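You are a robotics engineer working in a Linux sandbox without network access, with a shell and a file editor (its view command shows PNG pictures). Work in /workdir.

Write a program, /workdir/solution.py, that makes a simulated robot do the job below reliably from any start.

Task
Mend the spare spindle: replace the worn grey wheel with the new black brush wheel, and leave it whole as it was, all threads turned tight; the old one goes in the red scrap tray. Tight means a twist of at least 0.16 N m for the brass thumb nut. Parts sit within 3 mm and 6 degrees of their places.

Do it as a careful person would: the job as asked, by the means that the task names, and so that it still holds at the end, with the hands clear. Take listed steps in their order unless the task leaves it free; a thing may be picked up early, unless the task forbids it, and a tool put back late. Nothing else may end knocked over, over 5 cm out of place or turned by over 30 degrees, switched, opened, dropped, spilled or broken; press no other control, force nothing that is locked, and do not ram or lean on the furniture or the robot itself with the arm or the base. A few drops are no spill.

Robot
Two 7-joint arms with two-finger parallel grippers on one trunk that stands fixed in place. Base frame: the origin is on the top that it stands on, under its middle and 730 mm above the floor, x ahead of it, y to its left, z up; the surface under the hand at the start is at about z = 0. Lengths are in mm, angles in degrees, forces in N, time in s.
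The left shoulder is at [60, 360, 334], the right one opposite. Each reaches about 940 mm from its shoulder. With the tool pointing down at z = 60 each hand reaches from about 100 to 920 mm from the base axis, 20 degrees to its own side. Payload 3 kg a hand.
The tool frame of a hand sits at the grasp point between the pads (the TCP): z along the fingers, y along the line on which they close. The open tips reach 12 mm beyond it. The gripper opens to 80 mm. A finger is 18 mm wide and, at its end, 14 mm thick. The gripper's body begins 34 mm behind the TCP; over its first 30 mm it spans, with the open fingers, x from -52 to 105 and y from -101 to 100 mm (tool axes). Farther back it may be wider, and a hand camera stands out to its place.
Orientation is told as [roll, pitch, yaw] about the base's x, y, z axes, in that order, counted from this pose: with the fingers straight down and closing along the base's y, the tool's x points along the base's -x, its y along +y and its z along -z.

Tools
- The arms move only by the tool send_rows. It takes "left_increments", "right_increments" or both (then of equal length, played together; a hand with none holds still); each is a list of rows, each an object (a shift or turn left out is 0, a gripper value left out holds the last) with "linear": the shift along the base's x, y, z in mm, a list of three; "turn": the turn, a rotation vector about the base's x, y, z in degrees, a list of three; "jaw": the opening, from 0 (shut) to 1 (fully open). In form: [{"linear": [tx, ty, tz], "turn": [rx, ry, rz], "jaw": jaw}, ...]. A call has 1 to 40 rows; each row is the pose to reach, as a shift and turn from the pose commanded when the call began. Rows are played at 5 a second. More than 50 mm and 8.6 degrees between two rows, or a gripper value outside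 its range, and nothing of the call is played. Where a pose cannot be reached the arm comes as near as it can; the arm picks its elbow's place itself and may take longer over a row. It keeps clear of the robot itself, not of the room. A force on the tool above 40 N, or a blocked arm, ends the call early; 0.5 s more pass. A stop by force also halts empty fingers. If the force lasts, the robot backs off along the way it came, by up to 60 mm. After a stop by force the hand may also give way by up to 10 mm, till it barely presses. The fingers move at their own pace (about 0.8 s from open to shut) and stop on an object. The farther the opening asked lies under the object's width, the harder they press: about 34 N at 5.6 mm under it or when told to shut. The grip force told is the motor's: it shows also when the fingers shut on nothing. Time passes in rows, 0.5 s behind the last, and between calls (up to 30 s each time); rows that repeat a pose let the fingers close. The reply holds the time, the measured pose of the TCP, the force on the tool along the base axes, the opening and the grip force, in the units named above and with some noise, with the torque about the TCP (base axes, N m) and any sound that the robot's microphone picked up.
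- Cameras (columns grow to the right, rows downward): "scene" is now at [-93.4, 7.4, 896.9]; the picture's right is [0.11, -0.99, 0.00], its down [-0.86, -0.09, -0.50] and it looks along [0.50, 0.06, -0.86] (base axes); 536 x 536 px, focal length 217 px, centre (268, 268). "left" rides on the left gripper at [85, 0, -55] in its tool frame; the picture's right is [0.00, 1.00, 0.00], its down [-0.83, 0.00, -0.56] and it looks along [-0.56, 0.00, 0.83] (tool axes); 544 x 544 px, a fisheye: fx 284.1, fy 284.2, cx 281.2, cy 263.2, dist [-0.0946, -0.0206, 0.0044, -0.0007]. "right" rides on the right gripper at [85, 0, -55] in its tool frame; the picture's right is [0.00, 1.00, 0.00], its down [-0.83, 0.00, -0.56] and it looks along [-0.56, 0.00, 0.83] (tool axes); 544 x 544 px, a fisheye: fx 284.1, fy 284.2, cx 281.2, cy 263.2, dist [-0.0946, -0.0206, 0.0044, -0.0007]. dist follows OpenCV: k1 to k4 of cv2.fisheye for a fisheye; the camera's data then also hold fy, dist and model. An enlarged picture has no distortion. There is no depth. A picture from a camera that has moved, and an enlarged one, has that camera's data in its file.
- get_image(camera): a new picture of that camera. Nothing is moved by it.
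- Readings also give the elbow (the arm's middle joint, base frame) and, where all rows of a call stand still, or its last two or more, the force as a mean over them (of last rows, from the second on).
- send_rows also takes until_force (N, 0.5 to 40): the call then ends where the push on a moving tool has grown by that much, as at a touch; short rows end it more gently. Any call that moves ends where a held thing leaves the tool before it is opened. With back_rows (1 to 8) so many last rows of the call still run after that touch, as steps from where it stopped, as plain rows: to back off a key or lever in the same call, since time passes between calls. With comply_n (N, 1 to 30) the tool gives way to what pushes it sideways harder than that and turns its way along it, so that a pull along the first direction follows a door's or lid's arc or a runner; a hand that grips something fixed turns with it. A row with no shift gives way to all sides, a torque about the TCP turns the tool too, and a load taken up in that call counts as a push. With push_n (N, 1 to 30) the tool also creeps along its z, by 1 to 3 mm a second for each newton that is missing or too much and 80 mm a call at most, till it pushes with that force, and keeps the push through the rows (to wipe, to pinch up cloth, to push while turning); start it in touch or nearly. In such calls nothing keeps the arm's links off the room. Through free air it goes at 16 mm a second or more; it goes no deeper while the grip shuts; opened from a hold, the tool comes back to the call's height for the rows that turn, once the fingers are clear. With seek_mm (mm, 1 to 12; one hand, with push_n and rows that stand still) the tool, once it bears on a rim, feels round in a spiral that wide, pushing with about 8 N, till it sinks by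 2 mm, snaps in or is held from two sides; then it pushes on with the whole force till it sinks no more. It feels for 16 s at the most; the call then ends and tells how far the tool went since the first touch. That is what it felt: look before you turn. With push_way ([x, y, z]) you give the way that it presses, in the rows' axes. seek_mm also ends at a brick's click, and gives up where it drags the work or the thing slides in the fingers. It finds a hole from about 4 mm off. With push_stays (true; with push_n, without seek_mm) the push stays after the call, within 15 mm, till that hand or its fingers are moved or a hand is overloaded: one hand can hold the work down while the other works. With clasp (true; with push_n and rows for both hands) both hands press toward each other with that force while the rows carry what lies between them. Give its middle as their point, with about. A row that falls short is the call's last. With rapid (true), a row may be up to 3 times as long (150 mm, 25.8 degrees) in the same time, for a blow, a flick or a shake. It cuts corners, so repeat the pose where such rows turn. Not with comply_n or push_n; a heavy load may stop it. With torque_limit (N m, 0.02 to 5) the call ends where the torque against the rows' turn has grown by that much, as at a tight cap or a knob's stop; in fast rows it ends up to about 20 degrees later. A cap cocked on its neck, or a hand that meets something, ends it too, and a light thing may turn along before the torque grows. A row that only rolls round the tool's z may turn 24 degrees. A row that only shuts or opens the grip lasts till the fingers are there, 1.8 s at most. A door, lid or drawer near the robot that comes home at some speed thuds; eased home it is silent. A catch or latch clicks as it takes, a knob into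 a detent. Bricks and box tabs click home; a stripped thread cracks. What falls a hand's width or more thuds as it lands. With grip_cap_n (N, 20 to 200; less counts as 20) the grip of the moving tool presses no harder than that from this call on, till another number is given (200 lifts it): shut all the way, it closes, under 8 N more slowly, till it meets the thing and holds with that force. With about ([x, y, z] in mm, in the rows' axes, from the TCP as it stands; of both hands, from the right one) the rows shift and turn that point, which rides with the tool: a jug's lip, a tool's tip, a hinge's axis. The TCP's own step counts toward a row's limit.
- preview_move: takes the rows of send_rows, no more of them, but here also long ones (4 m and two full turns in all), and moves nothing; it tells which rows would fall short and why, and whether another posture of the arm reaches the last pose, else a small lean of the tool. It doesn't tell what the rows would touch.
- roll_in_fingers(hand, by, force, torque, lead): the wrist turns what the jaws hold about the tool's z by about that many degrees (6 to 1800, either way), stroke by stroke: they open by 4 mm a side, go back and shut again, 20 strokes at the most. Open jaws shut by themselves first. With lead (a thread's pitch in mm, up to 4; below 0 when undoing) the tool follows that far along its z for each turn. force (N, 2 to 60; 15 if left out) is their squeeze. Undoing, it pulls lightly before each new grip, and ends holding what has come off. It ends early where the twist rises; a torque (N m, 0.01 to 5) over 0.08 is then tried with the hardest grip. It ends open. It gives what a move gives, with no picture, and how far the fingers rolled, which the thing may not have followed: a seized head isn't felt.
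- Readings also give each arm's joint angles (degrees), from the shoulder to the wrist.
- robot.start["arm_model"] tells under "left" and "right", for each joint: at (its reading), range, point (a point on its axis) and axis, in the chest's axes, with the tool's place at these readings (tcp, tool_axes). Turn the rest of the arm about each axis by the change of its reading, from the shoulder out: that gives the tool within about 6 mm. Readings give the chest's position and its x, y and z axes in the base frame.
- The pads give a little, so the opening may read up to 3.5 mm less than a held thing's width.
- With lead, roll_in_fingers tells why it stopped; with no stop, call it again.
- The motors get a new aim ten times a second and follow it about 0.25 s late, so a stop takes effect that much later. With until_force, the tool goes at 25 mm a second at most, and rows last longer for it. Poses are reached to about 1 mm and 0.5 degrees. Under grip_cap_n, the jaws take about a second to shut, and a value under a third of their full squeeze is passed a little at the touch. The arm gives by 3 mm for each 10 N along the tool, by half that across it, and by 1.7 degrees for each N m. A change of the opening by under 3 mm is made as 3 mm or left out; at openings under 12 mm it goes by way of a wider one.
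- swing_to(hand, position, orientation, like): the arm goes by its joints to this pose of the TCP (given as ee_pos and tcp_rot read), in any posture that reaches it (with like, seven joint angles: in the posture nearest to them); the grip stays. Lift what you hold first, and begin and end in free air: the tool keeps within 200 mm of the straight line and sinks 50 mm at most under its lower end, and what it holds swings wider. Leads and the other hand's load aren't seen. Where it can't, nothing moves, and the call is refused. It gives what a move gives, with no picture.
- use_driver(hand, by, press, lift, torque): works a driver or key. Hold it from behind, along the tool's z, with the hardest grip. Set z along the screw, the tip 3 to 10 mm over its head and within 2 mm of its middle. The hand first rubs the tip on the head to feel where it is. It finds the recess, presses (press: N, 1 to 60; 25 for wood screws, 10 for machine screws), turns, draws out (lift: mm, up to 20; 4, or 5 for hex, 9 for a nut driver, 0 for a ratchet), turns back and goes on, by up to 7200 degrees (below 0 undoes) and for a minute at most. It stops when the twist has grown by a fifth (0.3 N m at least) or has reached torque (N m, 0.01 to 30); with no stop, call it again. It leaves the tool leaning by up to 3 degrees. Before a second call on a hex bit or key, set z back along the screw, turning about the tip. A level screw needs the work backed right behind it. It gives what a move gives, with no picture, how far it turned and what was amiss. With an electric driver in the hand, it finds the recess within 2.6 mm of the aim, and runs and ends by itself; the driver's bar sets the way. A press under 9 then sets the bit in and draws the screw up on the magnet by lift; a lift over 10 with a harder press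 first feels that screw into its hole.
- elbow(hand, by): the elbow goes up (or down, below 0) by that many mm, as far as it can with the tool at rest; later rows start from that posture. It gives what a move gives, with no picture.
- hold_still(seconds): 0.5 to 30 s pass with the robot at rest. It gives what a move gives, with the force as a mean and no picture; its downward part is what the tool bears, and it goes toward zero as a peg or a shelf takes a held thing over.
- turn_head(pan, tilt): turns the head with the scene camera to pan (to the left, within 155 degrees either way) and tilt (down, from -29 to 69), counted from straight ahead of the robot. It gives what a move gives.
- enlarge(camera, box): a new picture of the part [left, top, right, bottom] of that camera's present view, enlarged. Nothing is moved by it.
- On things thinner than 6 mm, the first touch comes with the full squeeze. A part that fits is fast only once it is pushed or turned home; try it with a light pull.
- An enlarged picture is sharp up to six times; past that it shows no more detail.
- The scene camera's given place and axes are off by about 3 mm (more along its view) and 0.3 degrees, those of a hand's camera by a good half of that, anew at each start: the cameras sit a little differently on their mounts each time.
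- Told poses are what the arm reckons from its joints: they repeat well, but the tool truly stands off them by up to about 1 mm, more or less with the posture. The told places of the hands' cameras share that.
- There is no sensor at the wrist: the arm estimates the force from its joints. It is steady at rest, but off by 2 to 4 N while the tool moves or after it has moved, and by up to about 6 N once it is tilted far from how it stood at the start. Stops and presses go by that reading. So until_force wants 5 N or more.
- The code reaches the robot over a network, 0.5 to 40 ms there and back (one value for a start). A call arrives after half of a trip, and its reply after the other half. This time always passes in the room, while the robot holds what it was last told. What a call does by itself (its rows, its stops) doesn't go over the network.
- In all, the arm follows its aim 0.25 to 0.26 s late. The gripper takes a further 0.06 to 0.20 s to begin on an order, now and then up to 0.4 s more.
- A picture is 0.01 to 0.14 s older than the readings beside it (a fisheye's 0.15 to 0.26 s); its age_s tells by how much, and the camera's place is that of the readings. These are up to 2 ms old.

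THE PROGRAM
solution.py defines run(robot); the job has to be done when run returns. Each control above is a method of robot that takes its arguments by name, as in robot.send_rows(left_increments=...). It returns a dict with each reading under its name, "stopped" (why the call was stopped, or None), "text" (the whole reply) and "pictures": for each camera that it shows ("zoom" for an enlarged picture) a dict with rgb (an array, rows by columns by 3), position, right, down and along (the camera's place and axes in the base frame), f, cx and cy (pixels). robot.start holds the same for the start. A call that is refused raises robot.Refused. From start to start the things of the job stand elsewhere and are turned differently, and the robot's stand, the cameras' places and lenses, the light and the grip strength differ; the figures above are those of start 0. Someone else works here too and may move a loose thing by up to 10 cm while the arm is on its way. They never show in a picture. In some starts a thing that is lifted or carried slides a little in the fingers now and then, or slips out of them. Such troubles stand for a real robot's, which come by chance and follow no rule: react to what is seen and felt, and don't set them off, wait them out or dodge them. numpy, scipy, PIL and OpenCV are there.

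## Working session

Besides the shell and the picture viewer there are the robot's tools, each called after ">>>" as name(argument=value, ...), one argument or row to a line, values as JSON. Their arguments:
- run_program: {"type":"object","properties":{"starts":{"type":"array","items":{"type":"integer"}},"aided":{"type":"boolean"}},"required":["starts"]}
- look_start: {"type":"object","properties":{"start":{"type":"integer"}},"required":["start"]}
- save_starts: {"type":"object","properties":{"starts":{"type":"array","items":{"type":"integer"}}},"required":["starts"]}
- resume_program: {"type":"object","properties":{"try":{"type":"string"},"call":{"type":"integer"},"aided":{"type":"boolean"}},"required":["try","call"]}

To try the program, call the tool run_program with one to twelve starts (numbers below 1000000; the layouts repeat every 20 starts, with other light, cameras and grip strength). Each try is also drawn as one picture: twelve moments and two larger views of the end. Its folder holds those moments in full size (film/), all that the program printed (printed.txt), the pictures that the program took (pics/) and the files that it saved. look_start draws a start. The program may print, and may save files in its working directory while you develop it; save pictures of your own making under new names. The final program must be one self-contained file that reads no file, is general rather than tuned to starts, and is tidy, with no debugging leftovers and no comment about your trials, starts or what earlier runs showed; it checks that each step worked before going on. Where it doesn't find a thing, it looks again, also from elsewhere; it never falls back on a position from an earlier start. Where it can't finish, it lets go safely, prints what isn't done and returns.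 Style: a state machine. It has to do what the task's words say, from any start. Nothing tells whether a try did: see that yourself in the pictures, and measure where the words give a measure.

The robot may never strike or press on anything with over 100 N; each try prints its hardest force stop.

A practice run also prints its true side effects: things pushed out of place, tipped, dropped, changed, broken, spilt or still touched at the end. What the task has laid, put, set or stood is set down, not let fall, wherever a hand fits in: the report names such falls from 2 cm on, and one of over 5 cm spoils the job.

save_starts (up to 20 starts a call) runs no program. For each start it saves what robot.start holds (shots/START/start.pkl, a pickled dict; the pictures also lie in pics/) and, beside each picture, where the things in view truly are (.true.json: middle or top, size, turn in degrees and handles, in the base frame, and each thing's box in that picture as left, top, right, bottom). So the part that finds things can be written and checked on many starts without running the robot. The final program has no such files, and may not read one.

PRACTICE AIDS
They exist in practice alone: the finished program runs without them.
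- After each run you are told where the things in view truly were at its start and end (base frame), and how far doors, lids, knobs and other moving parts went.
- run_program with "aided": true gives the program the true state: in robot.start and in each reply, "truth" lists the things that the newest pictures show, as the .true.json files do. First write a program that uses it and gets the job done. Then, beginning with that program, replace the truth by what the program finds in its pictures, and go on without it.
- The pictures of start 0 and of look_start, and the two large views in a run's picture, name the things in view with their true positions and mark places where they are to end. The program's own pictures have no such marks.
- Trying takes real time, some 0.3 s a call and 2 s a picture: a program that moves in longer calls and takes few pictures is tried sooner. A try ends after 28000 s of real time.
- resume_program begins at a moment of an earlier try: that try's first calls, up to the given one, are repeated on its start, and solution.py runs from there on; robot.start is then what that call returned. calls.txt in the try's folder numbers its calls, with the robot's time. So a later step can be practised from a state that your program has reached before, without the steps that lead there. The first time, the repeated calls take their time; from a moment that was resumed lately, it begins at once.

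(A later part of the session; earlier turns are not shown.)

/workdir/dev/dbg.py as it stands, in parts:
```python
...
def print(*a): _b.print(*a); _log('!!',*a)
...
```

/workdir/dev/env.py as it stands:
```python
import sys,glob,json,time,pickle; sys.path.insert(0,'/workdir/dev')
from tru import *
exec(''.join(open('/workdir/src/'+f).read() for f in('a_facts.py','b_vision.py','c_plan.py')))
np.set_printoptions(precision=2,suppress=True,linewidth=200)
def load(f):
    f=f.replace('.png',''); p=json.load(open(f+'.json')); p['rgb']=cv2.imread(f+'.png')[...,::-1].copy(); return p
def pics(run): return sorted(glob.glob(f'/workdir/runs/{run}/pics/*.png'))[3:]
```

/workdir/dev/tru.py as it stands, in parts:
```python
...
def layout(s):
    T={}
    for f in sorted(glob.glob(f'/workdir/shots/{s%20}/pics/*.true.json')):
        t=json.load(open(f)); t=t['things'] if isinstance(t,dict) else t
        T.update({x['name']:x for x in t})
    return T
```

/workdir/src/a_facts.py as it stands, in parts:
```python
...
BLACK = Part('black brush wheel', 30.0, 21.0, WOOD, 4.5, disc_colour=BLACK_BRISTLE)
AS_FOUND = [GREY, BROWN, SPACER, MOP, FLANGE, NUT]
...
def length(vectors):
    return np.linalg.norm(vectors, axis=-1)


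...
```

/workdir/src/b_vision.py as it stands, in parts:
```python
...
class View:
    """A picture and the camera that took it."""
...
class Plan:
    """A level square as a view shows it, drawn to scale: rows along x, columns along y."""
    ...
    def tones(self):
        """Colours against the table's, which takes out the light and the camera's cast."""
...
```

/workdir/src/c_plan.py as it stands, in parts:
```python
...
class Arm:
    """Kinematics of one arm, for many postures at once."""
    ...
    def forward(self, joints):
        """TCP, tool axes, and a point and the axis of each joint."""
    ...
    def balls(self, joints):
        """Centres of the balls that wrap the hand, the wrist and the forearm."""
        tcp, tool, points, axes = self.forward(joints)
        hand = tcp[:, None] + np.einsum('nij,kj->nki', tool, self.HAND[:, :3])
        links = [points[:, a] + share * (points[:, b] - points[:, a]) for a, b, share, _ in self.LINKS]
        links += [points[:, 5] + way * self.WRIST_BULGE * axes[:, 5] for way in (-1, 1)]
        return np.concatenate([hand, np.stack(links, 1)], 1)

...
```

```bash
cd /workdir; ls runs/014_start0 runs/014_start0/film; cat runs/014_start0/printed.txt | tail -20; tail -12 runs/014_start0/calls.txt | cut -c1-400; ls runs/014_start0/pics | tail -5; grep -n 'slipped\|w 3[0-9]\.' runs/014_start10/log.txt | cut -c1-200 | grep -v 'brass' | tail -40
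```

```text
runs/014_start0:
calls.txt
data.pkl
film
film.png
log.txt
pics
printed.txt
solution.py

runs/014_start0/film:
00_0s.png
01_15s.png
02_42s.png
03_59s.png
04_78s.png
05_103s.png
06_122s.png
07_154s.png
08_185s.png
09_216s.png
10_271s.png
11_308s.png
pick_up: the black brush wheel slipped out
search: the left hand did not swing to its pose
recover: send_rows was refused (row 1 steps farther than a row can; nothing moved)
recover: send_rows was refused (row 1 steps farther than a row can; nothing moved)
recover: send_rows was refused (row 1 steps farther than a row can; nothing moved)
recover: send_rows was refused (row 1 steps farther than a row can; nothing moved)
recover: send_rows was refused (row 1 steps farther than a row can; nothing moved)
recover: send_rows was refused (row 1 steps farther than a row can; nothing moved)
recover: send_rows was refused (row 1 steps farther than a row can; nothing moved)
recover: send_rows was refused (row 1 steps farther than a row can; nothing moved)
finish: the left hand did not swing to its pose
Not done: the black brush wheel is not on the spindle; the brown brush wheel is not on the spindle; the red spacer is not on the spindle; the calico mop is not on the spindle; the clamp flange is not on the spindle; the brass thumb nut is not on the spindle; the nut is not tight
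191 293.2 s enlarge
192 294.0 s send_rows
193 295.5 s send_rows
194 296.7 s send_rows
195 298.2 s send_rows
196 299.8 s send_rows
197 300.7 s send_rows
198 301.8 s send_rows
199 303.4 s send_rows
200 304.7 s send_rows
201 307.1 s swing_to
202 308.4 s swing_to
215_left.png
224_zoom.json
224_zoom.png
227_zoom.json
227_zoom.png
34:  #43 56s send l  p [285.4, -145.9, 169.1] F [-3.0, -1.7, 0.3] w 35.1 ff 36.6 q  
35:  #44 59s send l  p [284.8, -145.0, 170.4] F [-4.1, 0.8, 0.1] w 35.1 ff 37.2 q  
38:  #47 65s send l  p [285.4, -145.3, 170.2] F [-3.8, 0.9, -0.3] w 34.8 ff 37.2 q  
39:  #48 68s send l  p [285.2, -145.0, 171.7] F [-3.9, 0.4, -0.2] w 34.8 ff 36.5 q  
42:  #51 73s send l  p [285.3, -145.0, 171.5] F [-3.3, -0.4, -0.6] w 34.8 ff 37.0 q  
43:  #52 76s send l  p [285.2, -145.0, 172.9] F [-4.6, -0.8, 0.2] w 34.8 ff 36.8 q  
46:  #55 82s send l  p [285.3, -145.4, 172.6] F [-2.0, -3.7, 0.1] w 34.5 ff 36.9 q  
47:  #56 85s send l  p [284.8, -145.1, 174.0] F [-6.0, 0.1, -1.8] w 34.5 ff 36.5 q  
50:  #59 90s send l  p [285.5, -145.4, 173.4] F [-3.8, -1.2, -1.8] w 34.5 ff 37.0 q  
51:  #60 93s send l  p [284.6, -145.3, 174.7] F [-4.1, 0.3, -0.5] w 34.5 ff 37.2 q  
54:  #63 99s send l  p [285.4, -145.5, 174.5] F [-0.6, -2.9, -0.4] w 34.5 ff 37.3 q  
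55:  #64 102s send l  p [285.0, -145.2, 175.8] F [-5.1, 0.4, -1.1] w 34.5 ff 37.3 q  
58:  #67 107s send l  p [285.3, -145.3, 175.6] F [-1.9, -1.4, -1.3] w 34.5 ff 37.2 q  
59:  #68 110s send l  p [285.1, -145.1, 176.9] F [-4.0, 0.6, -1.5] w 34.5 ff 37.0 q  
60:  #69 111s send l {'until_force': 6.0} p [285.1, -145.1, 176.9] F [-1.5, 0.1, -2.1] w 34.5 ff 36.5 q  stopped in row 4 (left hand): the force on the tool changed by as much as was asked; the comman
61:  #70 112s send l  p [285.1, -145.1, 176.9] F [-4.2, 0.3, -1.6] w 34.5 ff 37.0 q  
64:  #73 118s send l  p [285.4, -144.9, 177.1] F [-4.8, 0.7, -0.7] w 34.5 ff 36.6 q  
65:  #74 120s send l  p [285.6, -145.0, 177.8] F [-0.4, 0.2, -1.5] w 34.5 ff 37.0 q  
66:  #75 122s send l {'until_force': 6.0} p [285.5, -144.7, 182.8] F [-0.3, 0.3, -1.6] w 34.5 ff 37.4 q  
67:  #76 123s send l {'until_force': 14.0} p [285.4, -144.5, 185.8] F [-0.5, 0.1, -1.5] w 34.5 ff 36.4 q  
68:  #77 124s send l  p [285.8, -144.8, 214.9] F [-1.0, 0.3, -1.1] w 34.5 ff 36.8 q  
70:  #79 127s send l  p [290.3, 5.2, 215.0] F [-1.1, 0.6, -1.5] w 34.5 ff 37.5 q  
71:  #80 129s send l  p [290.6, 4.7, 59.0] F [-0.5, -0.5, -0.7] w 34.5 ff 36.3 q  
72:  #81 131s send l {'until_force': 8.0} p [289.9, 4.7, 20.0] F [-0.1, 0.9, -1.0] w 34.5 ff 37.1 q  
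73:  #82 132s send l {'until_force': 6.0} p [290.1, 4.6, 13.0] F [0.1, 0.6, -1.2] w 34.5 ff 37.1 q  
201:  #223 331s send r  p [327.5, -449.5, 79.3] F [-1.9, -1.7, -0.4] w 39.4 ff 37.2 q  
202:  #224 333s send r {'until_force': 8.0} p [327.8, -449.5, 42.7] F [-2.6, -1.6, 0.1] w 39.4 ff 36.7 q  stopped in row 8 (right hand): the force on the tool changed by as much as was asked; the comm
238:!! pick_up: the black brush wheel slipped out
278:!! pick_up: the black brush wheel slipped out
359:!! pick_up: the black brush wheel slipped out
460:  #518 663s send r  p [327.2, -451.4, 215.2] F [-0.9, -2.3, -1.3] w 39.4 ff 35.4 q  
462:  #520 664s send r  p [326.4, -452.0, 215.0] F [-1.0, -1.7, -1.3] w 39.4 ff 35.1 q  
463:  #521 666s send r  p [326.5, -452.0, 79.6] F [-2.3, -3.4, -0.4] w 39.4 ff 35.1 q  
464:  #522 668s send r {'until_force': 8.0} p [326.3, -452.0, 41.2] F [-1.7, -2.0, 2.0] w 39.4 ff 35.2 q  
465:  #523 669s send r {'until_force': 6.0} p [326.5, -452.3, 41.1] F [-1.1, -2.7, 0.0] w 39.4 ff 35.1 q  stopped in row 3 (right hand): the force on the tool changed by as much as was asked; the comm
561:!! pick_up: the black brush wheel slipped out
1122:!! pick_up: the black brush wheel slipped out
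```

View /workdir/runs/014_start0/film.png

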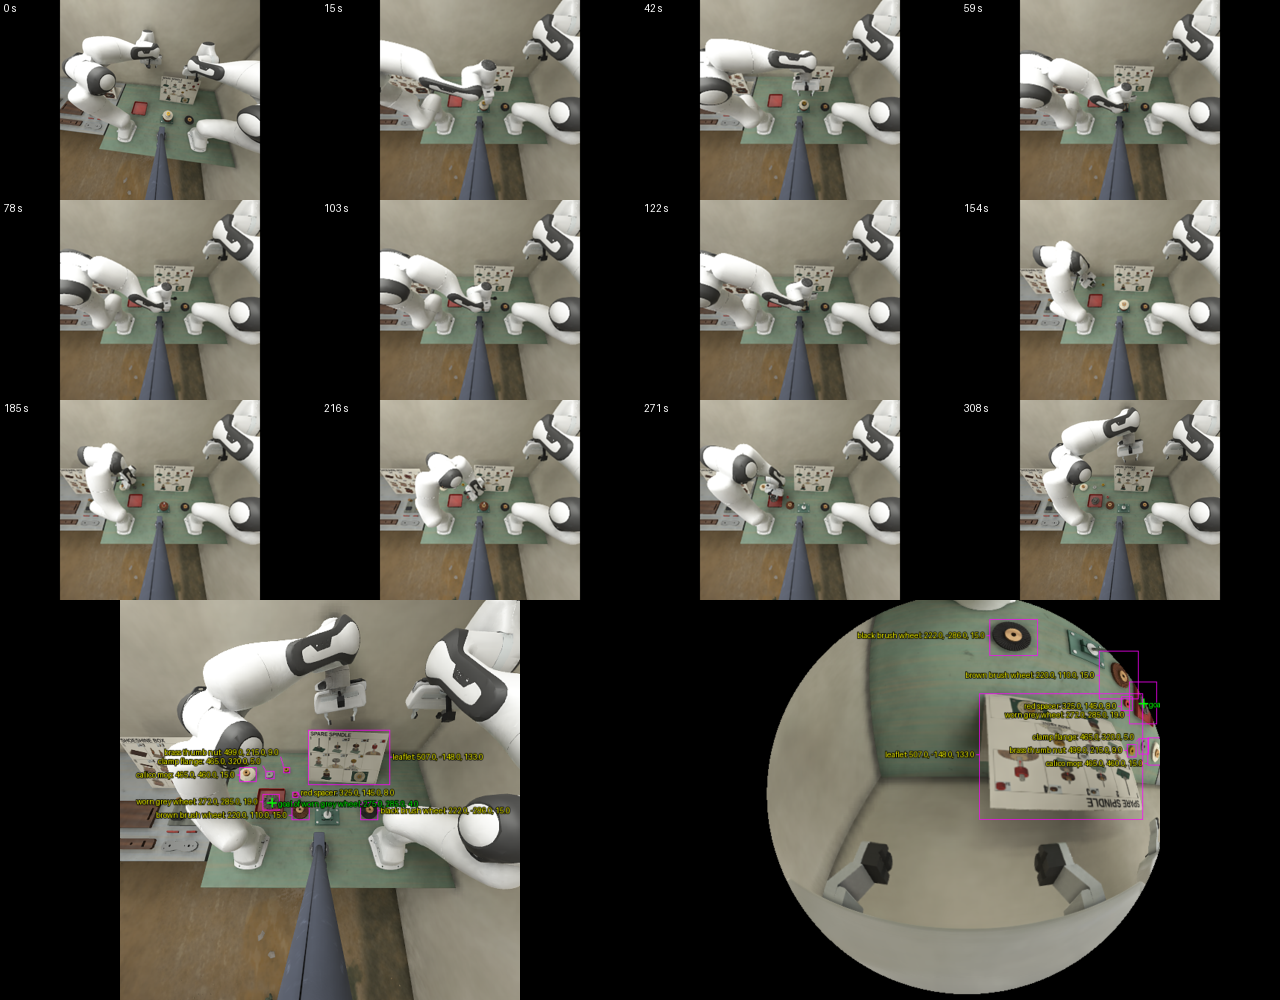

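```bash
cd /workdir; grep -n -B2 'slipped' runs/014_start10/log.txt | grep -v '^--' | cut -c1-170; grep -c '== pick_up' runs/014_start10/log.txt; grep 'send r' runs/014_start10/log.txt | grep -v 'w 40.0\|w 80\|w 79' | cut -c1-150 | head -40; cat dev/tru.py | head -40; cat dev/tplan.py | head -30
cat > /tmp/t.py <<'E'
exec(open('/workdir/dev/env.py').read())
import pickle
st=pickle.load(open('/workdir/shots/0/start.pkl','rb'))
a=Arm(st['arm_model']['left'],np.array(st['chest position']))
q=np.array([[43,27,-3,73,32,103,42.]])
b=a.balls(q)[0]; print(a.forward(q)[0]); print(np.c_[b,a.radii,b[:,0]+a.radii])
print(layout(0))
E
python3 /tmp/t.py
```

```text
236-  #264 378s send r  p [326.8, -453.2, 34.2] F [0.0, -0.9, -0.6] w 40.0 ff 36.7 q  
237-  #265 381s send r  p [326.1, -453.1, 214.2] F [0.3, -1.0, -0.7] w 0.0 ff 28.1 q  heard: thud | stopped in row 8 (right hand): the held thing left the tool; the comma
238:!! pick_up: the black brush wheel slipped out
276-  #309 428s send r  p [328.3, -450.6, 35.0] F [-1.9, -2.1, 0.5] w 40.0 ff 37.3 q  
277-  #310 430s send r  p [327.8, -451.1, 196.0] F [-0.7, -1.7, -0.9] w 0.0 ff 11.8 q  heard: thud | stopped in row 8 (right hand): the held thing left the tool; the comm
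278:!! pick_up: the black brush wheel slipped out
357-  #401 531s send r  p [327.5, -451.3, 34.8] F [-1.4, -1.3, -0.8] w 40.0 ff 37.1 q  
358-  #402 532s send r  p [327.3, -451.1, 116.7] F [-2.3, -2.3, -3.2] w 0.0 ff 28.8 q  stopped in row 4 (right hand): the held thing left the tool; the commanded pose is 
359:!! pick_up: the black brush wheel slipped out
559-  #632 791s send r  p [327.6, -450.6, 34.3] F [-1.7, -1.3, 0.9] w 40.0 ff 37.2 q  
560-  #633 792s send r  p [326.9, -450.2, 110.9] F [-0.9, -1.3, -3.0] w 0.0 ff 18.5 q  stopped in row 4 (right hand): the held thing left the tool; the commanded pose is 
561:!! pick_up: the black brush wheel slipped out
1120-  #1276 1521s send r  p [327.5, -450.4, 35.0] F [-1.8, -1.8, 1.5] w 40.0 ff 37.0 q  
1121-  #1277 1522s send r  p [327.3, -450.8, 111.7] F [-1.0, -1.6, -1.4] w 0.0 ff 26.5 q  stopped in row 4 (right hand): the held thing left the tool; the commanded pose 
1122:!! pick_up: the black brush wheel slipped out
55
  #223 331s send r  p [327.5, -449.5, 79.3] F [-1.9, -1.7, -0.4] w 39.4 ff 37.2 q  
  #224 333s send r {'until_force': 8.0} p [327.8, -449.5, 42.7] F [-2.6, -1.6, 0.1] w 39.4 ff 36.7 q  stopped in row 8 (right hand): the force on the 
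  #265 381s send r  p [326.1, -453.1, 214.2] F [0.3, -1.0, -0.7] w 0.0 ff 28.1 q  heard: thud | stopped in row 8 (right hand): the held thing left the
  #266 382s send r  p [326.2, -453.0, 214.2] F [0.2, -0.7, -0.7] w 75.1 ff 2.3 q  
  #310 430s send r  p [327.8, -451.1, 196.0] F [-0.7, -1.7, -0.9] w 0.0 ff 11.8 q  heard: thud | stopped in row 8 (right hand): the held thing left th
  #402 532s send r  p [327.3, -451.1, 116.7] F [-2.3, -2.3, -3.2] w 0.0 ff 28.8 q  stopped in row 4 (right hand): the held thing left the tool; the co
  #518 663s send r  p [327.2, -451.4, 215.2] F [-0.9, -2.3, -1.3] w 39.4 ff 35.4 q  
  #520 664s send r  p [326.4, -452.0, 215.0] F [-1.0, -1.7, -1.3] w 39.4 ff 35.1 q  
  #521 666s send r  p [326.5, -452.0, 79.6] F [-2.3, -3.4, -0.4] w 39.4 ff 35.1 q  
  #522 668s send r {'until_force': 8.0} p [326.3, -452.0, 41.2] F [-1.7, -2.0, 2.0] w 39.4 ff 35.2 q  
  #523 669s send r {'until_force': 6.0} p [326.5, -452.3, 41.1] F [-1.1, -2.7, 0.0] w 39.4 ff 35.1 q  stopped in row 3 (right hand): the force on the 
  #633 792s send r  p [326.9, -450.2, 110.9] F [-0.9, -1.3, -3.0] w 0.0 ff 18.5 q  stopped in row 4 (right hand): the held thing left the tool; the co
  #634 793s send r  p [327.0, -450.3, 110.8] F [-0.9, -1.4, -3.1] w 78.0 ff 2.6 q  
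  #891 1084s send r {'until_force': 8.0} p [326.2, -451.6, 44.6] F [-1.3, -1.0, -1.9] w 40.9 ff 0.0 q  stopped in row 8 (right hand): the force on the
  #1277 1522s send r  p [327.3, -450.8, 111.7] F [-1.0, -1.6, -1.4] w 0.0 ff 26.5 q  stopped in row 4 (right hand): the held thing left the tool; the 
import pickle,json,glob,numpy as np
def layout(s):
    T={}
    for f in sorted(glob.glob(f'/workdir/shots/{s%20}/pics/*.true.json')):
        t=json.load(open(f)); t=t['things'] if isinstance(t,dict) else t
        T.update({x['name']:x for x in t})
    return T
import sys,pickle,time,types; sys.path.insert(0,'/workdir/dev')
from tru import *
exec(open('/workdir/src/a_facts.py').read()+open('/workdir/src/c_plan.py').read())
np.set_printoptions(precision=0,suppress=True,linewidth=200)
def bench_of(s):
    T=layout(s); b=Bench(); b.spindle=np.array(T['brass thumb nut']['centre'][:2]); b.tray=np.array(T['spindle scrap']['top'][:2])
    L=T['leaflet']; b.leaflet_yaw=L['yaw']+90; b.leaflet=np.array(L['centre'][:2])-96.5*heading(b.leaflet_yaw)[:2]
    b.far_edge=b.spindle[0]+455; b.left_edge=b.spindle[1]+625; b.right_edge=b.spindle[1]-620
    b.loose[BLACK]=at(T['black brush wheel']['centre'],30); return b
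def d(st,n=1): return ' | '.join('%s az%d l%d e%.2f q%s'%(s.side[0],s.azimuth,s.lean,s.ease,s.joints) for s in st[:n]) or 'NONE'
if __name__=='__main__':
  for s in range(20):
    st=pickle.load(open(f'/workdir/shots/{s}/start.pkl','rb')); b=bench_of(s); P=Planner(st,b); t=time.time()
    n=P.stances(['left'],b.spindle,170,[0],('spindle',),turn=270)
    w=P.stances(['left'],b.spindle,74,[LEAN],('spindle',))
    b.stack=[]
    k=P.stances(['left'],b.loose[BLACK],34,[LEAN],(BLACK,)); k2=P.stances(['left','right'],b.loose[BLACK],34,[LEAN,25,0],(BLACK,))
    print(s,b.spindle,'nut',d(n),' tilt',d(w),'\n     black',b.loose[BLACK][:2],d(k),' any',d(k2),'%.1fs'%(time.time()-t))
[[ 452.37 -129.    398.36]]
[[ 454.64 -164.61  403.13   15.    469.64]
 [ 450.09  -93.39  393.6    15.    465.09]
 [ 494.12 -191.32  456.68   34.    528.12]
 [ 491.85 -155.71  451.91   34.    525.85]
 [ 489.58 -120.1   447.15   34.    523.58]
 [ 487.3   -84.49  442.38   34.    521.3 ]
 [ 485.03  -48.88  437.62   34.    519.03]
 [ 518.68 -121.52  422.67   24.    542.68]
 [ 415.82 -117.01  505.38   24.    439.82]
 [ 454.13 -115.79  496.27   18.    472.13]
 [ 527.38 -111.06  496.72   48.    575.38]
 [ 554.39 -104.6   532.13   48.    602.39]
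 [ 581.4   -98.14  567.54   48.    629.4 ]
 [ 608.41  -91.68  602.95   48.    656.41]
 [ 221.68  215.12  578.12   70.    291.68]
 [ 296.45  151.56  581.8    65.    361.45]
 [ 371.21   88.    585.49   65.    436.21]
 [ 445.98   24.44  589.18   65.    510.98]
 [ 520.75  -39.13  592.87   62.    582.75]
 [ 516.56  -76.88  534.96   55.    571.56]
 [ 491.55  -82.04  622.97   55.    546.55]
 [ 549.95    3.79  562.77   55.    604.95]]
{'black brush wheel': {'name': 'black brush wheel', 'centre': [199.0, -290.0, 15.0], 'size': [98.0, 98.0, 30.0], 'yaw': -84.0, 'tilt': 0, 'foot_top_z': [0.0, 30.0], 'box': [334, 310, 359, 334]}, 'brown brush wheel': {'name': 'brown brush wheel', 'centre': [185.0, -45.0, 85.0], 'size': [98.0, 98.0, 30.0], 'yaw': -90.0, 'tilt': 0, 'foot_top_z': [70.0, 100.0], 'box': [276, 313, 300, 326]}, 'calico mop': {'name': 'calico mop', 'centre': [185.0, -45.0, 131.0], 'size': [98.0, 98.0, 30.0], 'yaw': -90.0, 'tilt': 0, 'foot_top_z': [116.0, 146.0], 'box': [276, 296, 303, 323]}, 'clamp flange': {'name': 'clamp flange', 'centre': [185.0, -45.0, 151.0], 'size': [48.0, 48.0, 9.0], 'yaw': -90.0, 'tilt': 0, 'foot_top_z': [146.0, 155.0], 'box': [283, 300, 297, 314]}, 'brass thumb nut': {'name': 'brass thumb nut', 'centre': [185.0, -45.0, 164.0], 'size': [36.0, 36.0, 17.0], 'yaw': -90.0, 'tilt': 0, 'foot_top_z': [156.0, 173.0], 'box': [285, 300, 295, 311]}, 'worn grey wheel': {'name': 'worn grey wheel', 'centre': [185.0, -45.0, 55.0], 'size': [98.0, 98.0, 30.0], 'yaw': -90.0, 'tilt': 0, 'foot_top_z': [40.0, 70.0]}, 'spindle scrap': {'name': 'spindle scrap', 'top': [275.0, 285.0, 4.0], 'size': [154.0, 154.0], 'yaw': -90.0}, 'leaflet': {'name': 'leaflet', 'centre': [507.0, -148.0, 133.0], 'size': [420.0, 193.0, 265.0], 'yaw': -93.0, 'tilt': 0, 'foot_top_z': [0.0, 265.0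], 'box': [267, 204, 379, 281]}}
```

```bash
cd /workdir; cat > /tmp/t.py <<'E'
exec(open('/workdir/dev/env.py').read())
import pickle
np.set_printoptions(precision=0,suppress=True,linewidth=200)
for s in range(20):
    st=pickle.load(open(f'/workdir/shots/{s}/start.pkl','rb'))
    print(s,*[np.array(st[k]) for k in('left_ee_pos','left_tcp_rot','right_ee_pos','right_tcp_rot','chest position')],np.array(layout(s)['brass thumb nut']['centre'][:2]),np.array(layout(s)['black brush wheel']['centre'][:2]))
for side in('left','right'):
  a=Arm(st['arm_model'][side],np.array(st['chest position'])); print(a.low,a.high,a.axes[0])
  for q in([-6,-34,0,131,0,83,-6],[0,-55,0,140,0,85,0],[0,-50,0,130,0,80,0],[0,-45,0,120,0,75,0],[-10,-50,0,130,0,80,0]):
    t,tool,p,_=a.forward(np.array([q],float)); b=a.balls(np.array([q],float))[0]; print(side,q,t[0],tool[0][:,2]*100,'elbow',p[0,3],'box',(b-a.radii[:,None]).min(0),(b+a.radii[:,None]).max(0))
E
python3 /tmp/t.py; grep -h 'swin' runs/014_start[25]/log.txt | grep -v 'w 80\|w 79' | cut -c1-150; grep -n '!!' -B3 -A6 runs/014_start5/log.txt | cut -c1-260
```

```text
0 [583. 167. 371.] [0. 0. 0.] [ 475. -226.  366.] [0. 0. 0.] [  0.  -0. 334.] [185. -45.] [ 199. -290.]
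1 [508. 272. 366.] [-0. -0.  0.] [ 504. -114.  429.] [0. 0. 0.] [ -0.  -0. 334.] [285.   5.] [ 191. -198.]
2 [565. 141. 421.] [0. 0. 0.] [ 470. -249.  456.] [ 0.  0. -0.] [  0.  -0. 334.] [235. -45.] [ 266. -331.]
3 [482.  59. 402.] [0. 0. 0.] [ 427. -462.  421.] [0. 0. 0.] [ -0.   0. 334.] [ 285. -145.] [ 403. -383.]
4 [480.  70. 437.] [ 0. -0. -0.] [ 405. -346.  440.] [0. 0. 0.] [  0.  -0. 334.] [285. -95.] [ 297. -279.]
5 [492. 298. 366.] [0. 0. 0.] [ 630. -176.  381.] [0. 0. 0.] [  0.  -0. 334.] [235.   5.] [ 246. -148.]
6 [510. -76. 375.] [0. 0. 0.] [ 330. -493.  435.] [ 0.  0. -0.] [  0.  -0. 334.] [ 235. -195.] [ 307. -368.]
7 [558.  56. 360.] [ 0. -0.  0.] [ 507. -305.  365.] [0. 0. 0.] [ -0.  -0. 334.] [285. -95.] [ 246. -263.]
8 [592. 182. 407.] [0. 0. 0.] [ 610. -291.  442.] [0. 0. 0.] [  0.  -0. 334.] [235. -45.] [ 275. -321.]
9 [579. 287. 389.] [0. 0. 0.] [ 619. -200.  408.] [0. 0. 0.] [  0.  -0. 334.] [285.   5.] [ 205. -136.]
10 [570. -30. 382.] [0. 0. 0.] [ 382. -399.  355.] [-0. -0.  0.] [ -0.  -0. 334.] [ 285. -145.] [ 289. -499.]
11 [627. 130. 403.] [0. 0. 0.] [ 542. -355.  386.] [0. 0. 0.] [ -0.  -0. 334.] [285. -95.] [ 278. -286.]
12 [635. 290. 392.] [0. 0. 0.] [ 611. -152.  402.] [0. 0. 0.] [  0.  -0. 334.] [235.   5.] [ 111. -218.]
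13 [596. 107. 350.] [0. 0. 0.] [ 538. -408.  350.] [ 0.  0. -0.] [ -0.   0. 334.] [285. -95.] [ 266. -272.]
14 [646. 183. 395.] [0. 0. 0.] [ 580. -246.  414.] [-0. -0.  0.] [ -0.  -0. 334.] [235. -45.] [ 267. -194.]
15 [639. 197. 437.] [0. 0. 0.] [ 458. -253.  431.] [0. 0. 0.] [ -0.  -0. 334.] [235. -45.] [ 272. -266.]
16 [531. 185. 420.] [ 0. -0.  0.] [ 526. -207.  411.] [ 0. -0.  0.] [ -0.  -0. 334.] [185. -45.] [ 234. -224.]
17 [481. -64. 416.] [0. 0. 0.] [ 337. -447.  448.] [0. 0. 0.] [  0.   0. 334.] [ 235. -195.] [ 337. -343.]
18 [570. 204. 403.] [0. 0. 0.] [ 568. -381.  369.] [ 0. -0.  0.] [  0.  -0. 334.] [235. -45.] [ 280. -274.]
19 [581.  16. 361.] [0. 0. 0.] [ 359. -423.  434.] [0. 0. 0.] [ -0.   0. 334.] [ 285. -145.] [ 252. -357.]
[-164.  -99. -164.    6. -164.  -33. -209.] [164.  99. 164. 174. 164. 179. 119.] [ 0.  0. -1.]
left [-6, -34, 0, 131, 0, 83, -6] [429. 399. 470.] [  -0.   -0. -100.] elbow [-48. 349. 642.] box [-118.  275.  455.] [491. 505. 778.]
left [0, -55, 0, 140, 0, 85, 0] [346. 360. 510.] [ 17.   0. -98.] elbow [-152.  360.  583.] box [-222.  245.  495.] [397. 475. 814.]
left [0, -50, 0, 130, 0, 80, 0] [388. 360. 584.] [ 34.   0. -94.] elbow [-129.  360.  600.] box [-199.  245.  530.] [427. 475. 876.]
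left [0, -45, 0, 120, 0, 75, 0] [424. 360. 660.] [ 50.   0. -87.] elbow [-105.  360.  616.] box [-175.  245.  546.] [451. 475. 933.]
left [-10, -50, 0, 130, 0, 80, 0] [383. 417. 584.] [ 34.   6. -94.] elbow [-126.  327.  600.] box [-196.  257.  530.] [422. 518. 876.]
[-164.  -99. -164.    6. -164.  -33. -209.] [164.  99. 164. 174. 164. 179. 119.] [0. 0. 1.]
right [-6, -34, 0, 131, 0, 83, -6] [ 429. -399.  470.] [   0.   -0. -100.] elbow [ -48. -349.  642.] box [-118. -505.  455.] [ 491. -275.  778.]
right [0, -55, 0, 140, 0, 85, 0] [ 346. -360.  510.] [ 17.  -0. -98.] elbow [-152. -360.  583.] box [-222. -475.  495.] [ 397. -245.  814.]
right [0, -50, 0, 130, 0, 80, 0] [ 388. -360.  584.] [ 34.  -0. -94.] elbow [-129. -360.  600.] box [-199. -475.  530.] [ 427. -245.  876.]
right [0, -45, 0, 120, 0, 75, 0] [ 424. -360.  660.] [ 50.  -0. -87.] elbow [-105. -360.  616.] box [-175. -475.  546.] [ 451. -245.  933.]
right [-10, -50, 0, 130, 0, 80, 0] [ 383. -417.  584.] [ 34.  -6. -94.] elbow [-126. -327.  600.] box [-196. -518.  530.] [ 422. -257.  876.]
  #348 492s swin l  p [235.7, -44.6, 340.1] F [-0.1, -0.1, 0.7] w 52.3 ff 0.1 q [66, -19, 0, 138, 0, 61, -184] 
  #350 482s swin l  p [234.4, 5.7, 340.5] F [1.1, -1.0, -0.9] w 51.7 ff 0.0 q [64, -27, 0, 145, 0, 62, -166] stops so far: 1, the hardest at 40 N
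340-  #381 542s send l  p [234.5, 5.7, 170.9] F [-0.9, -0.9, -1.8] w 51.7 ff 0.0 q  stops so far: 1, the hardest at 40 N
341-  #382 544s send l  p [234.9, 5.3, 171.1] F [2.2, -2.8, -1.2] w 34.6 ff 37.3 q  stops so far: 1, the hardest at 40 N
342-  #383 547s send l  p [234.8, 5.3, 169.8] F [-0.4, -1.1, 1.7] w 35.3 ff 37.1 q  stops so far: 2, the hardest at 40 N | stopped in row 12 (left hand): the force on the tool passed its limit at 40 N (the readings are from after the stop); the commanded pose 
343:!! tighten: the stroke was stopped
344-== recover brass thumb nut t=547 call 383
345-  #384 548s send l  p [234.7, 5.3, 169.7] F [-0.7, -1.1, 1.4] w 79.8 ff 0.0 q  stops so far: 2, the hardest at 40 N
346-  #385 550s send l {'until_force': 14.0} p [234.5, 5.5, 214.9] F [-0.3, 0.1, -0.9] w 79.8 ff 0.0 q  stops so far: 2, the hardest at 40 N
347-== tighten brass thumb nut t=550 call 385
348-  #386 552s send l  p [234.9, 6.1, 340.2] F [-1.3, -2.1, -1.6] w 79.8 ff 0.1 q  stops so far: 2, the hardest at 40 N
349-  #387 553s swin l  p [234.3, 6.3, 340.4] F [0.9, 0.0, 0.5] w 79.8 ff 0.0 q [64, -28, 0, 145, 0, 62, -166] stops so far: 2, the hardest at 40 N
--
360-  #399 598s swin l  p [234.0, 5.7, 340.5] F [0.6, -2.3, 0.2] w 79.4 ff 0.0 q [65, -27, -1, 145, -1, 62, -166] stops so far: 2, the hardest at 40 N
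361-  #401 599s send l  p [234.2, 5.9, 215.1] F [-0.2, -2.0, 1.9] w 79.4 ff 0.0 q  stops so far: 2, the hardest at 40 N
362-    gauge_top #403 brass thumb nut 0.94 [234.5   5.9 172.4] err [-0.5  0.9 -0.6] tilt 0 0.1s
363:!! the nut stands -0.2 mm from where it stood
364-== finish brass thumb nut t=600 call 403
365-  #404 602s send l  p [234.1, 6.0, 340.3] F [0.0, -1.5, -0.6] w 79.4 ff 0.0 q  stops so far: 2, the hardest at 40 N
366-  #405 606s swin l  p [430.2, 400.1, 470.5] F [0.1, -2.5, -1.9] w 79.4 ff 0.1 q [-7, -34, 0, 131, 0, 83, -7] stops so far: 2, the hardest at 40 N
367:!! The spindle is mended.
```

```bash
cd /workdir; grep -n 'stops so far: 1' runs/014_start5/log.txt | head -1 | cut -c1-400; n=$(grep -n 'stops so far: 1' runs/014_start5/log.txt | head -1 | cut -d: -f1); sed -n "$((n-10)),$((n+8))p" runs/014_start5/log.txt | cut -c1-200; sed -n 306,360p runs/014_start5/log.txt | cut -c1-135 | sed 's/stops so far.*//'
```

```text
304:  #344 472s send l {'until_force': 5.0} p [234.4, 4.9, 179.9] F [0.2, -2.3, 1.8] w 34.6 ff 37.0 q  stops so far: 1, the hardest at 40 N | stopped in row 6 (left hand): the force on the tool passed its limit at 40 N (the readings are from after the stop); the commanded pose is now the measured one
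    gauge_top #333 brass thumb nut 0.88 [464.4 115.1  16.6] err [-0.6  0.1 -0.4] tilt 0 0.1s
  #334 458s send l  p [465.0, 115.5, 39.5] F [-0.7, -2.6, 1.6] w 80.2 ff 0.1 q  
  #335 459s send l {'until_force': 8.0} p [464.5, 115.9, 18.4] F [-1.7, -3.0, 1.3] w 80.2 ff 0.0 q  
  #336 460s send l {'until_force': 6.0} p [464.3, 116.1, 14.4] F [0.1, -2.1, 2.1] w 80.2 ff 0.1 q  
  #337 461s send l  p [464.2, 116.1, 14.4] F [-0.3, -1.6, 2.1] w 34.6 ff 36.9 q  
  #338 464s send l  p [464.0, 115.3, 215.3] F [0.0, -2.1, 0.0] w 34.6 ff 37.4 q  
== start_nut brass thumb nut t=464 call 338
  #340 468s send l  p [234.9, 6.4, 215.4] F [1.0, -0.6, -2.6] w 34.6 ff 37.4 q  
    gauge_top #342 brass thumb nut 0.90 [235.    7.5 217.4] err [-0.   1.5 -0.6] tilt 0 0.1s
  #343 470s send l  p [234.2, 3.7, 184.8] F [-2.0, -0.7, 1.5] w 34.6 ff 36.9 q  
  #344 472s send l {'until_force': 5.0} p [234.4, 4.9, 179.9] F [0.2, -2.3, 1.8] w 34.6 ff 37.0 q  stops so far: 1, the hardest at 40 N | stopped in row 6 (left hand): the force on the tool passed its
  #345 477s send l {'push_n': 5.0} p [235.3, 4.9, 178.9] F [-1.7, -3.7, 2.2] w 34.6 ff 37.1 q  stops so far: 1, the hardest at 40 N
  #346 478s send l {'until_force': 6.0} p [235.3, 4.9, 178.9] F [-0.6, -1.2, 0.2] w 34.6 ff 37.4 q  stops so far: 1, the hardest at 40 N | stopped in row 4 (left hand): the force on the tool changed b
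  #347 479s send l  p [235.3, 4.9, 178.8] F [-1.4, -1.0, -0.8] w 51.7 ff 0.0 q  stops so far: 1, the hardest at 40 N
== tighten brass thumb nut t=479 call 347
  #348 480s send l  p [235.3, 6.1, 214.8] F [-2.8, -0.5, -0.6] w 51.7 ff 0.0 q  stops so far: 1, the hardest at 40 N
  #349 481s send l  p [234.9, 5.7, 339.4] F [-0.8, -0.7, 0.0] w 51.7 ff 0.0 q  stops so far: 1, the hardest at 40 N
  #350 482s swin l  p [234.4, 5.7, 340.5] F [1.1, -1.0, -0.9] w 51.7 ff 0.0 q [64, -27, 0, 145, 0, 62, -166] stops so far: 1, the hardest at 40 N
  #352 484s send l  p [234.5, 5.4, 215.4] F [-0.2, -1.4, -0.1] w 79.4 ff 0.1 q  stops so far: 1, the hardest at 40 N
  #346 478s send l {'until_force': 6.0} p [235.3, 4.9, 178.9] F [-0.6, -1.2, 0.2] w 34.6 ff 37.4 q  
  #347 479s send l  p [235.3, 4.9, 178.8] F [-1.4, -1.0, -0.8] w 51.7 ff 0.0 q  
== tighten brass thumb nut t=479 call 347
  #348 480s send l  p [235.3, 6.1, 214.8] F [-2.8, -0.5, -0.6] w 51.7 ff 0.0 q  
  #349 481s send l  p [234.9, 5.7, 339.4] F [-0.8, -0.7, 0.0] w 51.7 ff 0.0 q  
  #350 482s swin l  p [234.4, 5.7, 340.5] F [1.1, -1.0, -0.9] w 51.7 ff 0.0 q [64, -27, 0, 145, 0, 62, -166] 
  #352 484s send l  p [234.5, 5.4, 215.4] F [-0.2, -1.4, -0.1] w 79.4 ff 0.1 q  
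    gauge_top #354 brass thumb nut 0.90 [234.1   6.2 180.6] err [-0.9  1.2 -0.4] tilt 0 0.1s
  #355 486s send l  p [234.3, 6.4, 196.6] F [-0.8, -1.8, 1.1] w 51.7 ff 0.0 q  
  #356 487s send l {'until_force': 10.0} p [234.5, 6.1, 177.5] F [-1.8, -2.9, -1.2] w 51.7 ff 0.0 q  
  #357 490s send l  p [234.5, 6.3, 177.6] F [-0.9, -1.9, -0.5] w 51.7 ff 0.0 q  
  #358 491s send l  p [235.2, 5.5, 177.9] F [1.6, -4.7, -0.6] w 34.6 ff 37.5 q  
  #359 494s send l  p [234.7, 5.4, 176.8] F [-1.8, -1.7, -0.6] w 34.6 ff 36.8 q  
  #360 495s send l  p [234.7, 5.4, 176.7] F [-2.2, -1.4, -0.7] w 51.7 ff 0.0 q  
  #361 498s send l  p [234.5, 5.9, 177.0] F [-1.8, -2.3, 1.6] w 51.7 ff 0.0 q  
  #362 500s send l  p [234.9, 5.2, 177.3] F [0.7, -4.5, 1.0] w 34.6 ff 37.4 q  
  #363 502s send l  p [234.8, 5.3, 176.1] F [3.3, -6.5, 0.4] w 34.6 ff 37.3 q  
  #364 504s send l  p [234.9, 5.3, 176.1] F [-0.7, -1.7, 0.4] w 51.7 ff 0.1 q  
  #365 507s send l  p [234.7, 5.9, 175.4] F [-0.3, -1.2, 0.6] w 51.7 ff 0.1 q  
  #366 508s send l  p [235.3, 5.3, 175.5] F [1.1, -3.7, -0.4] w 34.6 ff 36.6 q  
  #367 511s send l  p [234.9, 5.4, 174.1] F [1.5, -5.3, 0.0] w 34.6 ff 37.1 q  
  #368 513s send l  p [234.9, 5.4, 174.0] F [-1.9, -1.4, 0.0] w 51.7 ff 0.1 q  
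  #369 516s send l  p [234.6, 6.0, 174.6] F [-0.4, -1.0, -1.0] w 51.7 ff 0.1 q  
  #370 517s send l  p [235.3, 5.5, 174.9] F [0.0, -4.3, -1.3] w 34.6 ff 37.0 q  
  #371 520s send l  p [234.9, 5.3, 173.4] F [1.2, -0.5, 1.6] w 34.6 ff 37.3 q  
  #372 521s send l  p [234.9, 5.3, 173.4] F [0.8, -0.1, 1.5] w 51.7 ff 0.0 q  
  #373 524s send l  p [234.2, 5.9, 172.9] F [-1.7, -3.5, 0.9] w 51.7 ff 0.1 q  
  #374 526s send l  p [234.9, 5.3, 173.4] F [-0.2, -5.7, 0.3] w 34.6 ff 36.9 q  
  #375 529s send l  p [235.0, 5.2, 172.0] F [2.1, -4.2, -0.7] w 34.6 ff 37.2 q  
  #376 530s send l  p [235.0, 5.2, 171.9] F [-1.2, -1.2, -0.7] w 51.7 ff 0.1 q  
  #377 533s send l  p [234.3, 5.6, 172.5] F [-1.7, -0.8, -0.2] w 51.7 ff 0.0 q  
  #378 535s send l  p [234.8, 5.2, 172.6] F [-0.8, -5.8, -0.3] w 34.6 ff 36.4 q  
  #379 538s send l  p [235.1, 5.2, 171.2] F [1.2, -4.7, 0.8] w 34.6 ff 37.0 q  
  #380 539s send l  p [235.1, 5.2, 171.2] F [-2.4, -1.3, 0.8] w 51.7 ff 0.1 q  
  #381 542s send l  p [234.5, 5.7, 170.9] F [-0.9, -0.9, -1.8] w 51.7 ff 0.0 q  
  #382 544s send l  p [234.9, 5.3, 171.1] F [2.2, -2.8, -1.2] w 34.6 ff 37.3 q  
  #383 547s send l  p [234.8, 5.3, 169.8] F [-0.4, -1.1, 1.7] w 35.3 ff 37.1 q  
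!! tighten: the stroke was stopped
== recover brass thumb nut t=547 call 383
  #384 548s send l  p [234.7, 5.3, 169.7] F [-0.7, -1.1, 1.4] w 79.8 ff 0.0 q  
  #385 550s send l {'until_force': 14.0} p [234.5, 5.5, 214.9] F [-0.3, 0.1, -0.9] w 79.8 ff 0.0 q  
== tighten brass thumb nut t=550 call 385
  #386 552s send l  p [234.9, 6.1, 340.2] F [-1.3, -2.1, -1.6] w 79.8 ff 0.1 q  
  #387 553s swin l  p [234.3, 6.3, 340.4] F [0.9, 0.0, 0.5] w 79.8 ff 0.0 q [64, -28, 0, 145, 0, 62, -166] 
  #389 554s send l  p [234.7, 6.0, 215.2] F [-3.1, -1.1, 2.3] w 79.8 ff 0.0 q  
    gauge_top #391 brass thumb nut 0.92 [234.4   5.8 172.5] err [-0.6  0.8 -0.5] tilt 0 0.1s
  #392 557s send l  p [234.4, 5.5, 188.8] F [-0.9, -3.4, 0.7] w 51.7 ff 0.1 q  
  #393 558s send l {'until_force': 10.0} p [234.4, 5.3, 169.9] F [-1.0, -1.6, -0.2] w 51.7 ff 0.1 q  
  #394 579s roll l  p [234.9, 5.2, 169.9] F [0.0, -3.7, 1.4] w 54.3 ff 0.0 q  
  #395 591s roll l  p [234.9, 5.3, 170.0] F [0.5, -0.1, 0.6] w 53.6 ff 0.0 q  
  #396 592s send l  p [234.9, 5.3, 170.0] F [0.5, 0.0, 0.5] w 79.4 ff 0.1 q  
== inspect brass thumb nut t=592 call 396
  #397 593s send l  p [234.7, 5.3, 214.9] F [-2.2, -2.1, -3.2] w 79.4 ff 0.0 q  
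  #398 595s send l  p [234.1, 5.0, 340.0] F [0.3, -1.9, -1.6] w 79.4 ff 0.1 q  
  #399 598s swin l  p [234.0, 5.7, 340.5] F [0.6, -2.3, 0.2] w 79.4 ff 0.0 q [65, -27, -1, 145, -1, 62, -166] 
```

```bash
cd /workdir; cat > /tmp/col.py <<'E'
exec(open('/workdir/dev/env.py').read())
import collections
P={p.name:p for p in AS_FOUND+[BLACK]}
acc=collections.defaultdict(list)
for run in ['014_start0','014_start2','014_start5']:
    D=pickle.load(open(f'/workdir/runs/{run}/data.pkl','rb'))
    files={}
    for f in glob.glob(f'/workdir/runs/{run}/pics/*.json'):
        if 'true' in f: continue
        j=json.load(open(f)); files[(tuple(np.round(j['position'],1)),round(j['f'],1),tuple(np.round(j['along'],3)))]=f[:-5]
    for d in D:
        if d['f']!='spot_part' or d['out'][0]<0.4: continue
        k=(tuple(np.round(d['pic']['position'],1)),round(d['pic']['f'],1),tuple(np.round(d['pic']['along'],3)))
        if k not in files: print('no',run,d['call']); continue
        pic=load(files[k]); v=View(pic,d['pos']-np.array(pic['position'])); part=P[d['part']]; c=d['out'][1]
        pl=Plan(v,c,200,0.7); r=length(pl.points-c)
        h=np.median(pl.tones[(r>8.5)&(r<part.hub-2)],0); dd=np.median(pl.tones[(r>29)&(r<42)],0)
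        acc[part.name].append((run[4:],d['state'],round(d['out'][0],2),h,dd if part.disc_colour else ''))
for k,v in acc.items():
    print(k)
    for x in v: print('  ',*x)
E
python3 /tmp/col.py
```

```text
Traceback (most recent call last):
  File "/tmp/col.py", line 17, in <module>
    h=np.median(pl.tones[(r>8.5)&(r<part.hub-2)],0); dd=np.median(pl.tones[(r>29)&(r<42)],0)
                ^^^^^^^^
  File "<string>", line 194, in tones
Trouble: the place is out of view
```

```bash
cd /workdir; cat runs/014_start0/pics/227_zoom.json; echo; ls runs/014_start0/pics | head -30 | tr '\n' ' '; python3 - <<'E'
import pickle
D=pickle.load(open('/workdir/runs/014_start0/data.pkl','rb'))
for d in D[:4]+D[-2:]: print(d['f'],d['call'],d['part'],d['pic'],d['out'])
E
```

```text
{"position": [184.0, -290.9, 179.1], "right": [0.0016, 1.0, -0.0002], "down": [0.9763, -0.0016, -0.2168], "along": [-0.2168, 0.0001, -0.9763], "f": 870.9, "cx": 288.6, "cy": -54.8, "age_s": 0.262}
000_left.json 000_left.png 000_right.json 000_right.png 000_scene.json 000_scene.png 006_scene.json 006_scene.png 007_zoom.json 007_zoom.png 008_zoom.json 008_zoom.png 009_zoom.json 009_zoom.png 015_zoom.json 015_zoom.png 018_zoom.json 018_zoom.png 022_zoom.json 022_zoom.png 025_zoom.json 025_zoom.png 029_zoom.json 029_zoom.png 038_zoom.json 038_zoom.png 047_zoom.json 047_zoom.png 106_zoom.json 106_zoom.png spot_part 8 black brush wheel {'position': array([-100.6,   -0. ,  889.9]), 'right': array([-0.0013, -1.    ,  0.    ]), 'down': array([-0.9139,  0.0012, -0.4059]), 'along': array([ 4.059e-01, -5.000e-04, -9.139e-01]), 'f': 774.8, 'cx': 167.9, 'cy': 296.6, 'age_s': 0.041} (np.float64(0.950862670878799), array([ 201.00677083, -286.26009061,   30.        ]))
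spot_part 8 black brush wheel {'position': array([-100.6,   -0. ,  889.9]), 'right': array([-0.0013, -1.    ,  0.    ]), 'down': array([-0.9139,  0.0012, -0.4059]), 'along': array([ 4.059e-01, -5.000e-04, -9.139e-01]), 'f': 769.7, 'cx': 473.9, 'cy': 294.6, 'age_s': 0.015} (np.float64(0.11001525735624208), array([248.73782677, -50.27375234,  30.        ]))
spot_part 8 black brush wheel {'position': array([-100.6,   -0. ,  889.9]), 'right': array([-0.0013, -1.    ,  0.    ]), 'down': array([-0.9139,  0.0012, -0.4059]), 'along': array([ 4.059e-01, -5.000e-04, -9.139e-01]), 'f': 726.4, 'cx': -83.8, 'cy': 294.8, 'age_s': 0.045} (np.float64(0.941713741155215), array([ 201.32562789, -286.42898804,   30.        ]))
gauge_top 13 brass thumb nut {'position': array([ 203.1, -125.1,  269.9]), 'right': array([-0.9842, -0.1771,  0.0033]), 'down': array([-0.1447,  0.8139,  0.5627]), 'along': array([-0.1023,  0.5533, -0.8266]), 'f': 459.5, 'cx': 272.3, 'cy': 186.0, 'age_s': 0.245} (np.float64(0.8444444444444444), array([186.30580399, -44.6274739 , 171.3035858 ]))
spot_part 190 black brush wheel {'position': array([ 298.5, -258.4,  314.6]), 'right': array([ 1.5e-03,  1.0e+00, -2.0e-04]), 'down': array([ 0.9763, -0.0015, -0.2167]), 'along': array([-2.167e-01,  1.000e-04, -9.763e-01]), 'f': 372.9, 'cx': 349.5, 'cy': 359.0, 'age_s': 0.247} (np.float64(0.9371182053856967), array([ 199.60677083, -291.16009061,   30.        ]))
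gauge_top 193 black brush wheel {'position': array([ 184. , -290.9,  179.1]), 'right': array([ 1.6e-03,  1.0e+00, -2.0e-04]), 'down': array([ 0.9763, -0.0016, -0.2168]), 'along': array([-2.168e-01,  1.000e-04, -9.763e-01]), 'f': 870.9, 'cx': 288.6, 'cy': -54.8, 'age_s': 0.262} (np.float64(1.0), array([ 199.10881607, -290.00246497,   31.27640325]))
```

```bash
cd /workdir; sed -i "s/round(j\['f'\],1),/round(j['f'],1),round(j['cx'],1),/; s/round(d\['pic'\]\['f'\],1),/round(d['pic']['f'],1),round(d['pic']['cx'],1),/" /tmp/col.py; sed -i "s/^        pl=Plan(v,c,200,0.7)/        pl=Plan(v,c,160,0.7); print(files[k],pl.seen.mean()) if pl.seen.mean()<.1 else 0/" /tmp/col.py; python3 /tmp/col.py 2>&1 | tail -70
```

```text
black brush wheel
   start0 survey 0.95 [ 0.35 -0.26  0.27] [ 0.15  0.13 -0.97]
   start0 survey 0.94 [ 0.36 -0.27  0.3 ] [ 0.15  0.13 -1.  ]
   start0 pick_up 0.94 [ 0.35 -0.26  0.32] [ 0.15  0.13 -1.04]
   start2 survey 0.95 [ 0.34 -0.25  0.25] [ 0.14  0.11 -0.99]
   start2 survey 0.94 [ 0.35 -0.25  0.28] [ 0.15  0.12 -1.01]
   start2 pick_up 0.85 [ 0.34 -0.18  0.1 ] [ 0.14  0.11 -1.27]
   start5 survey 0.96 [ 0.33 -0.23  0.27] [ 0.14  0.12 -0.97]
   start5 survey 0.94 [ 0.33 -0.23  0.3 ] [ 0.14  0.12 -0.97]
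   start5 pick_up 0.89 [ 0.31 -0.17  0.32] [ 0.13  0.11 -1.04]
brass thumb nut
   start0 park 0.97 [ 0.34 -0.83  0.3 ] 
   start2 park 0.79 [ 0.14 -0.53  0.46] 
   start2 pick_up 0.96 [ 0.34 -0.79  0.  ] 
   start5 park 0.96 [ 0.37 -0.85 -0.04] 
   start5 pick_up 0.95 [ 0.36 -0.81 -0.03] 
clamp flange
   start0 park 0.92 [0.11 0.16 0.77] 
   start2 park 0.92 [0.12 0.11 0.73] 
   start2 pick_up 0.92 [0.12 0.1  0.72] 
   start5 park 0.9 [0.11 0.18 0.79] 
   start5 pick_up 0.91 [0.11 0.15 0.84] 
calico mop
   start0 park 0.83 [ 0.34 -0.17  0.27] [0.16 0.03 0.51]
   start2 park 0.69 [ 0.3 -0.1  0.3] [0.15 0.02 0.44]
   start2 pick_up 0.68 [ 0.3 -0.1  0.3] [0.16 0.02 0.44]
   start5 park 0.84 [ 0.33 -0.17  0.31] [0.16 0.03 0.48]
   start5 pick_up 0.88 [ 0.33 -0.19  0.3 ] [0.16 0.04 0.47]
red spacer
   start0 park 0.93 [ 0.7   0.1  -0.17] 
   start2 park 0.88 [ 0.58  0.09 -0.16] 
   start2 pick_up 0.88 [ 0.59  0.1  -0.17] 
   start5 park 0.92 [ 0.66  0.1  -0.2 ] 
   start5 pick_up 0.91 [ 0.63  0.1  -0.19] 
brown brush wheel
   start0 park 0.9 [ 0.34 -0.2   0.2 ] [ 0.59 -0.2  -0.81]
   start2 park 0.85 [ 0.32 -0.15  0.11] [ 0.57 -0.19 -0.85]
   start2 pick_up 0.86 [ 0.33 -0.16  0.11] [ 0.58 -0.2  -0.85]
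   start5 park 0.91 [ 0.34 -0.19  0.18] [ 0.6  -0.22 -0.8 ]
   start5 pick_up 0.91 [ 0.35 -0.21  0.21] [ 0.6  -0.22 -0.77]
worn grey wheel
   start0 scrap 0.83 [0.15 0.08 0.22] [ 0.16  0.07 -0.36]
   start2 scrap 0.77 [0.14 0.08 0.14] [ 0.16  0.06 -0.52]
   start5 scrap 0.79 [0.16 0.09 0.23] [ 0.17  0.08 -0.31]
```

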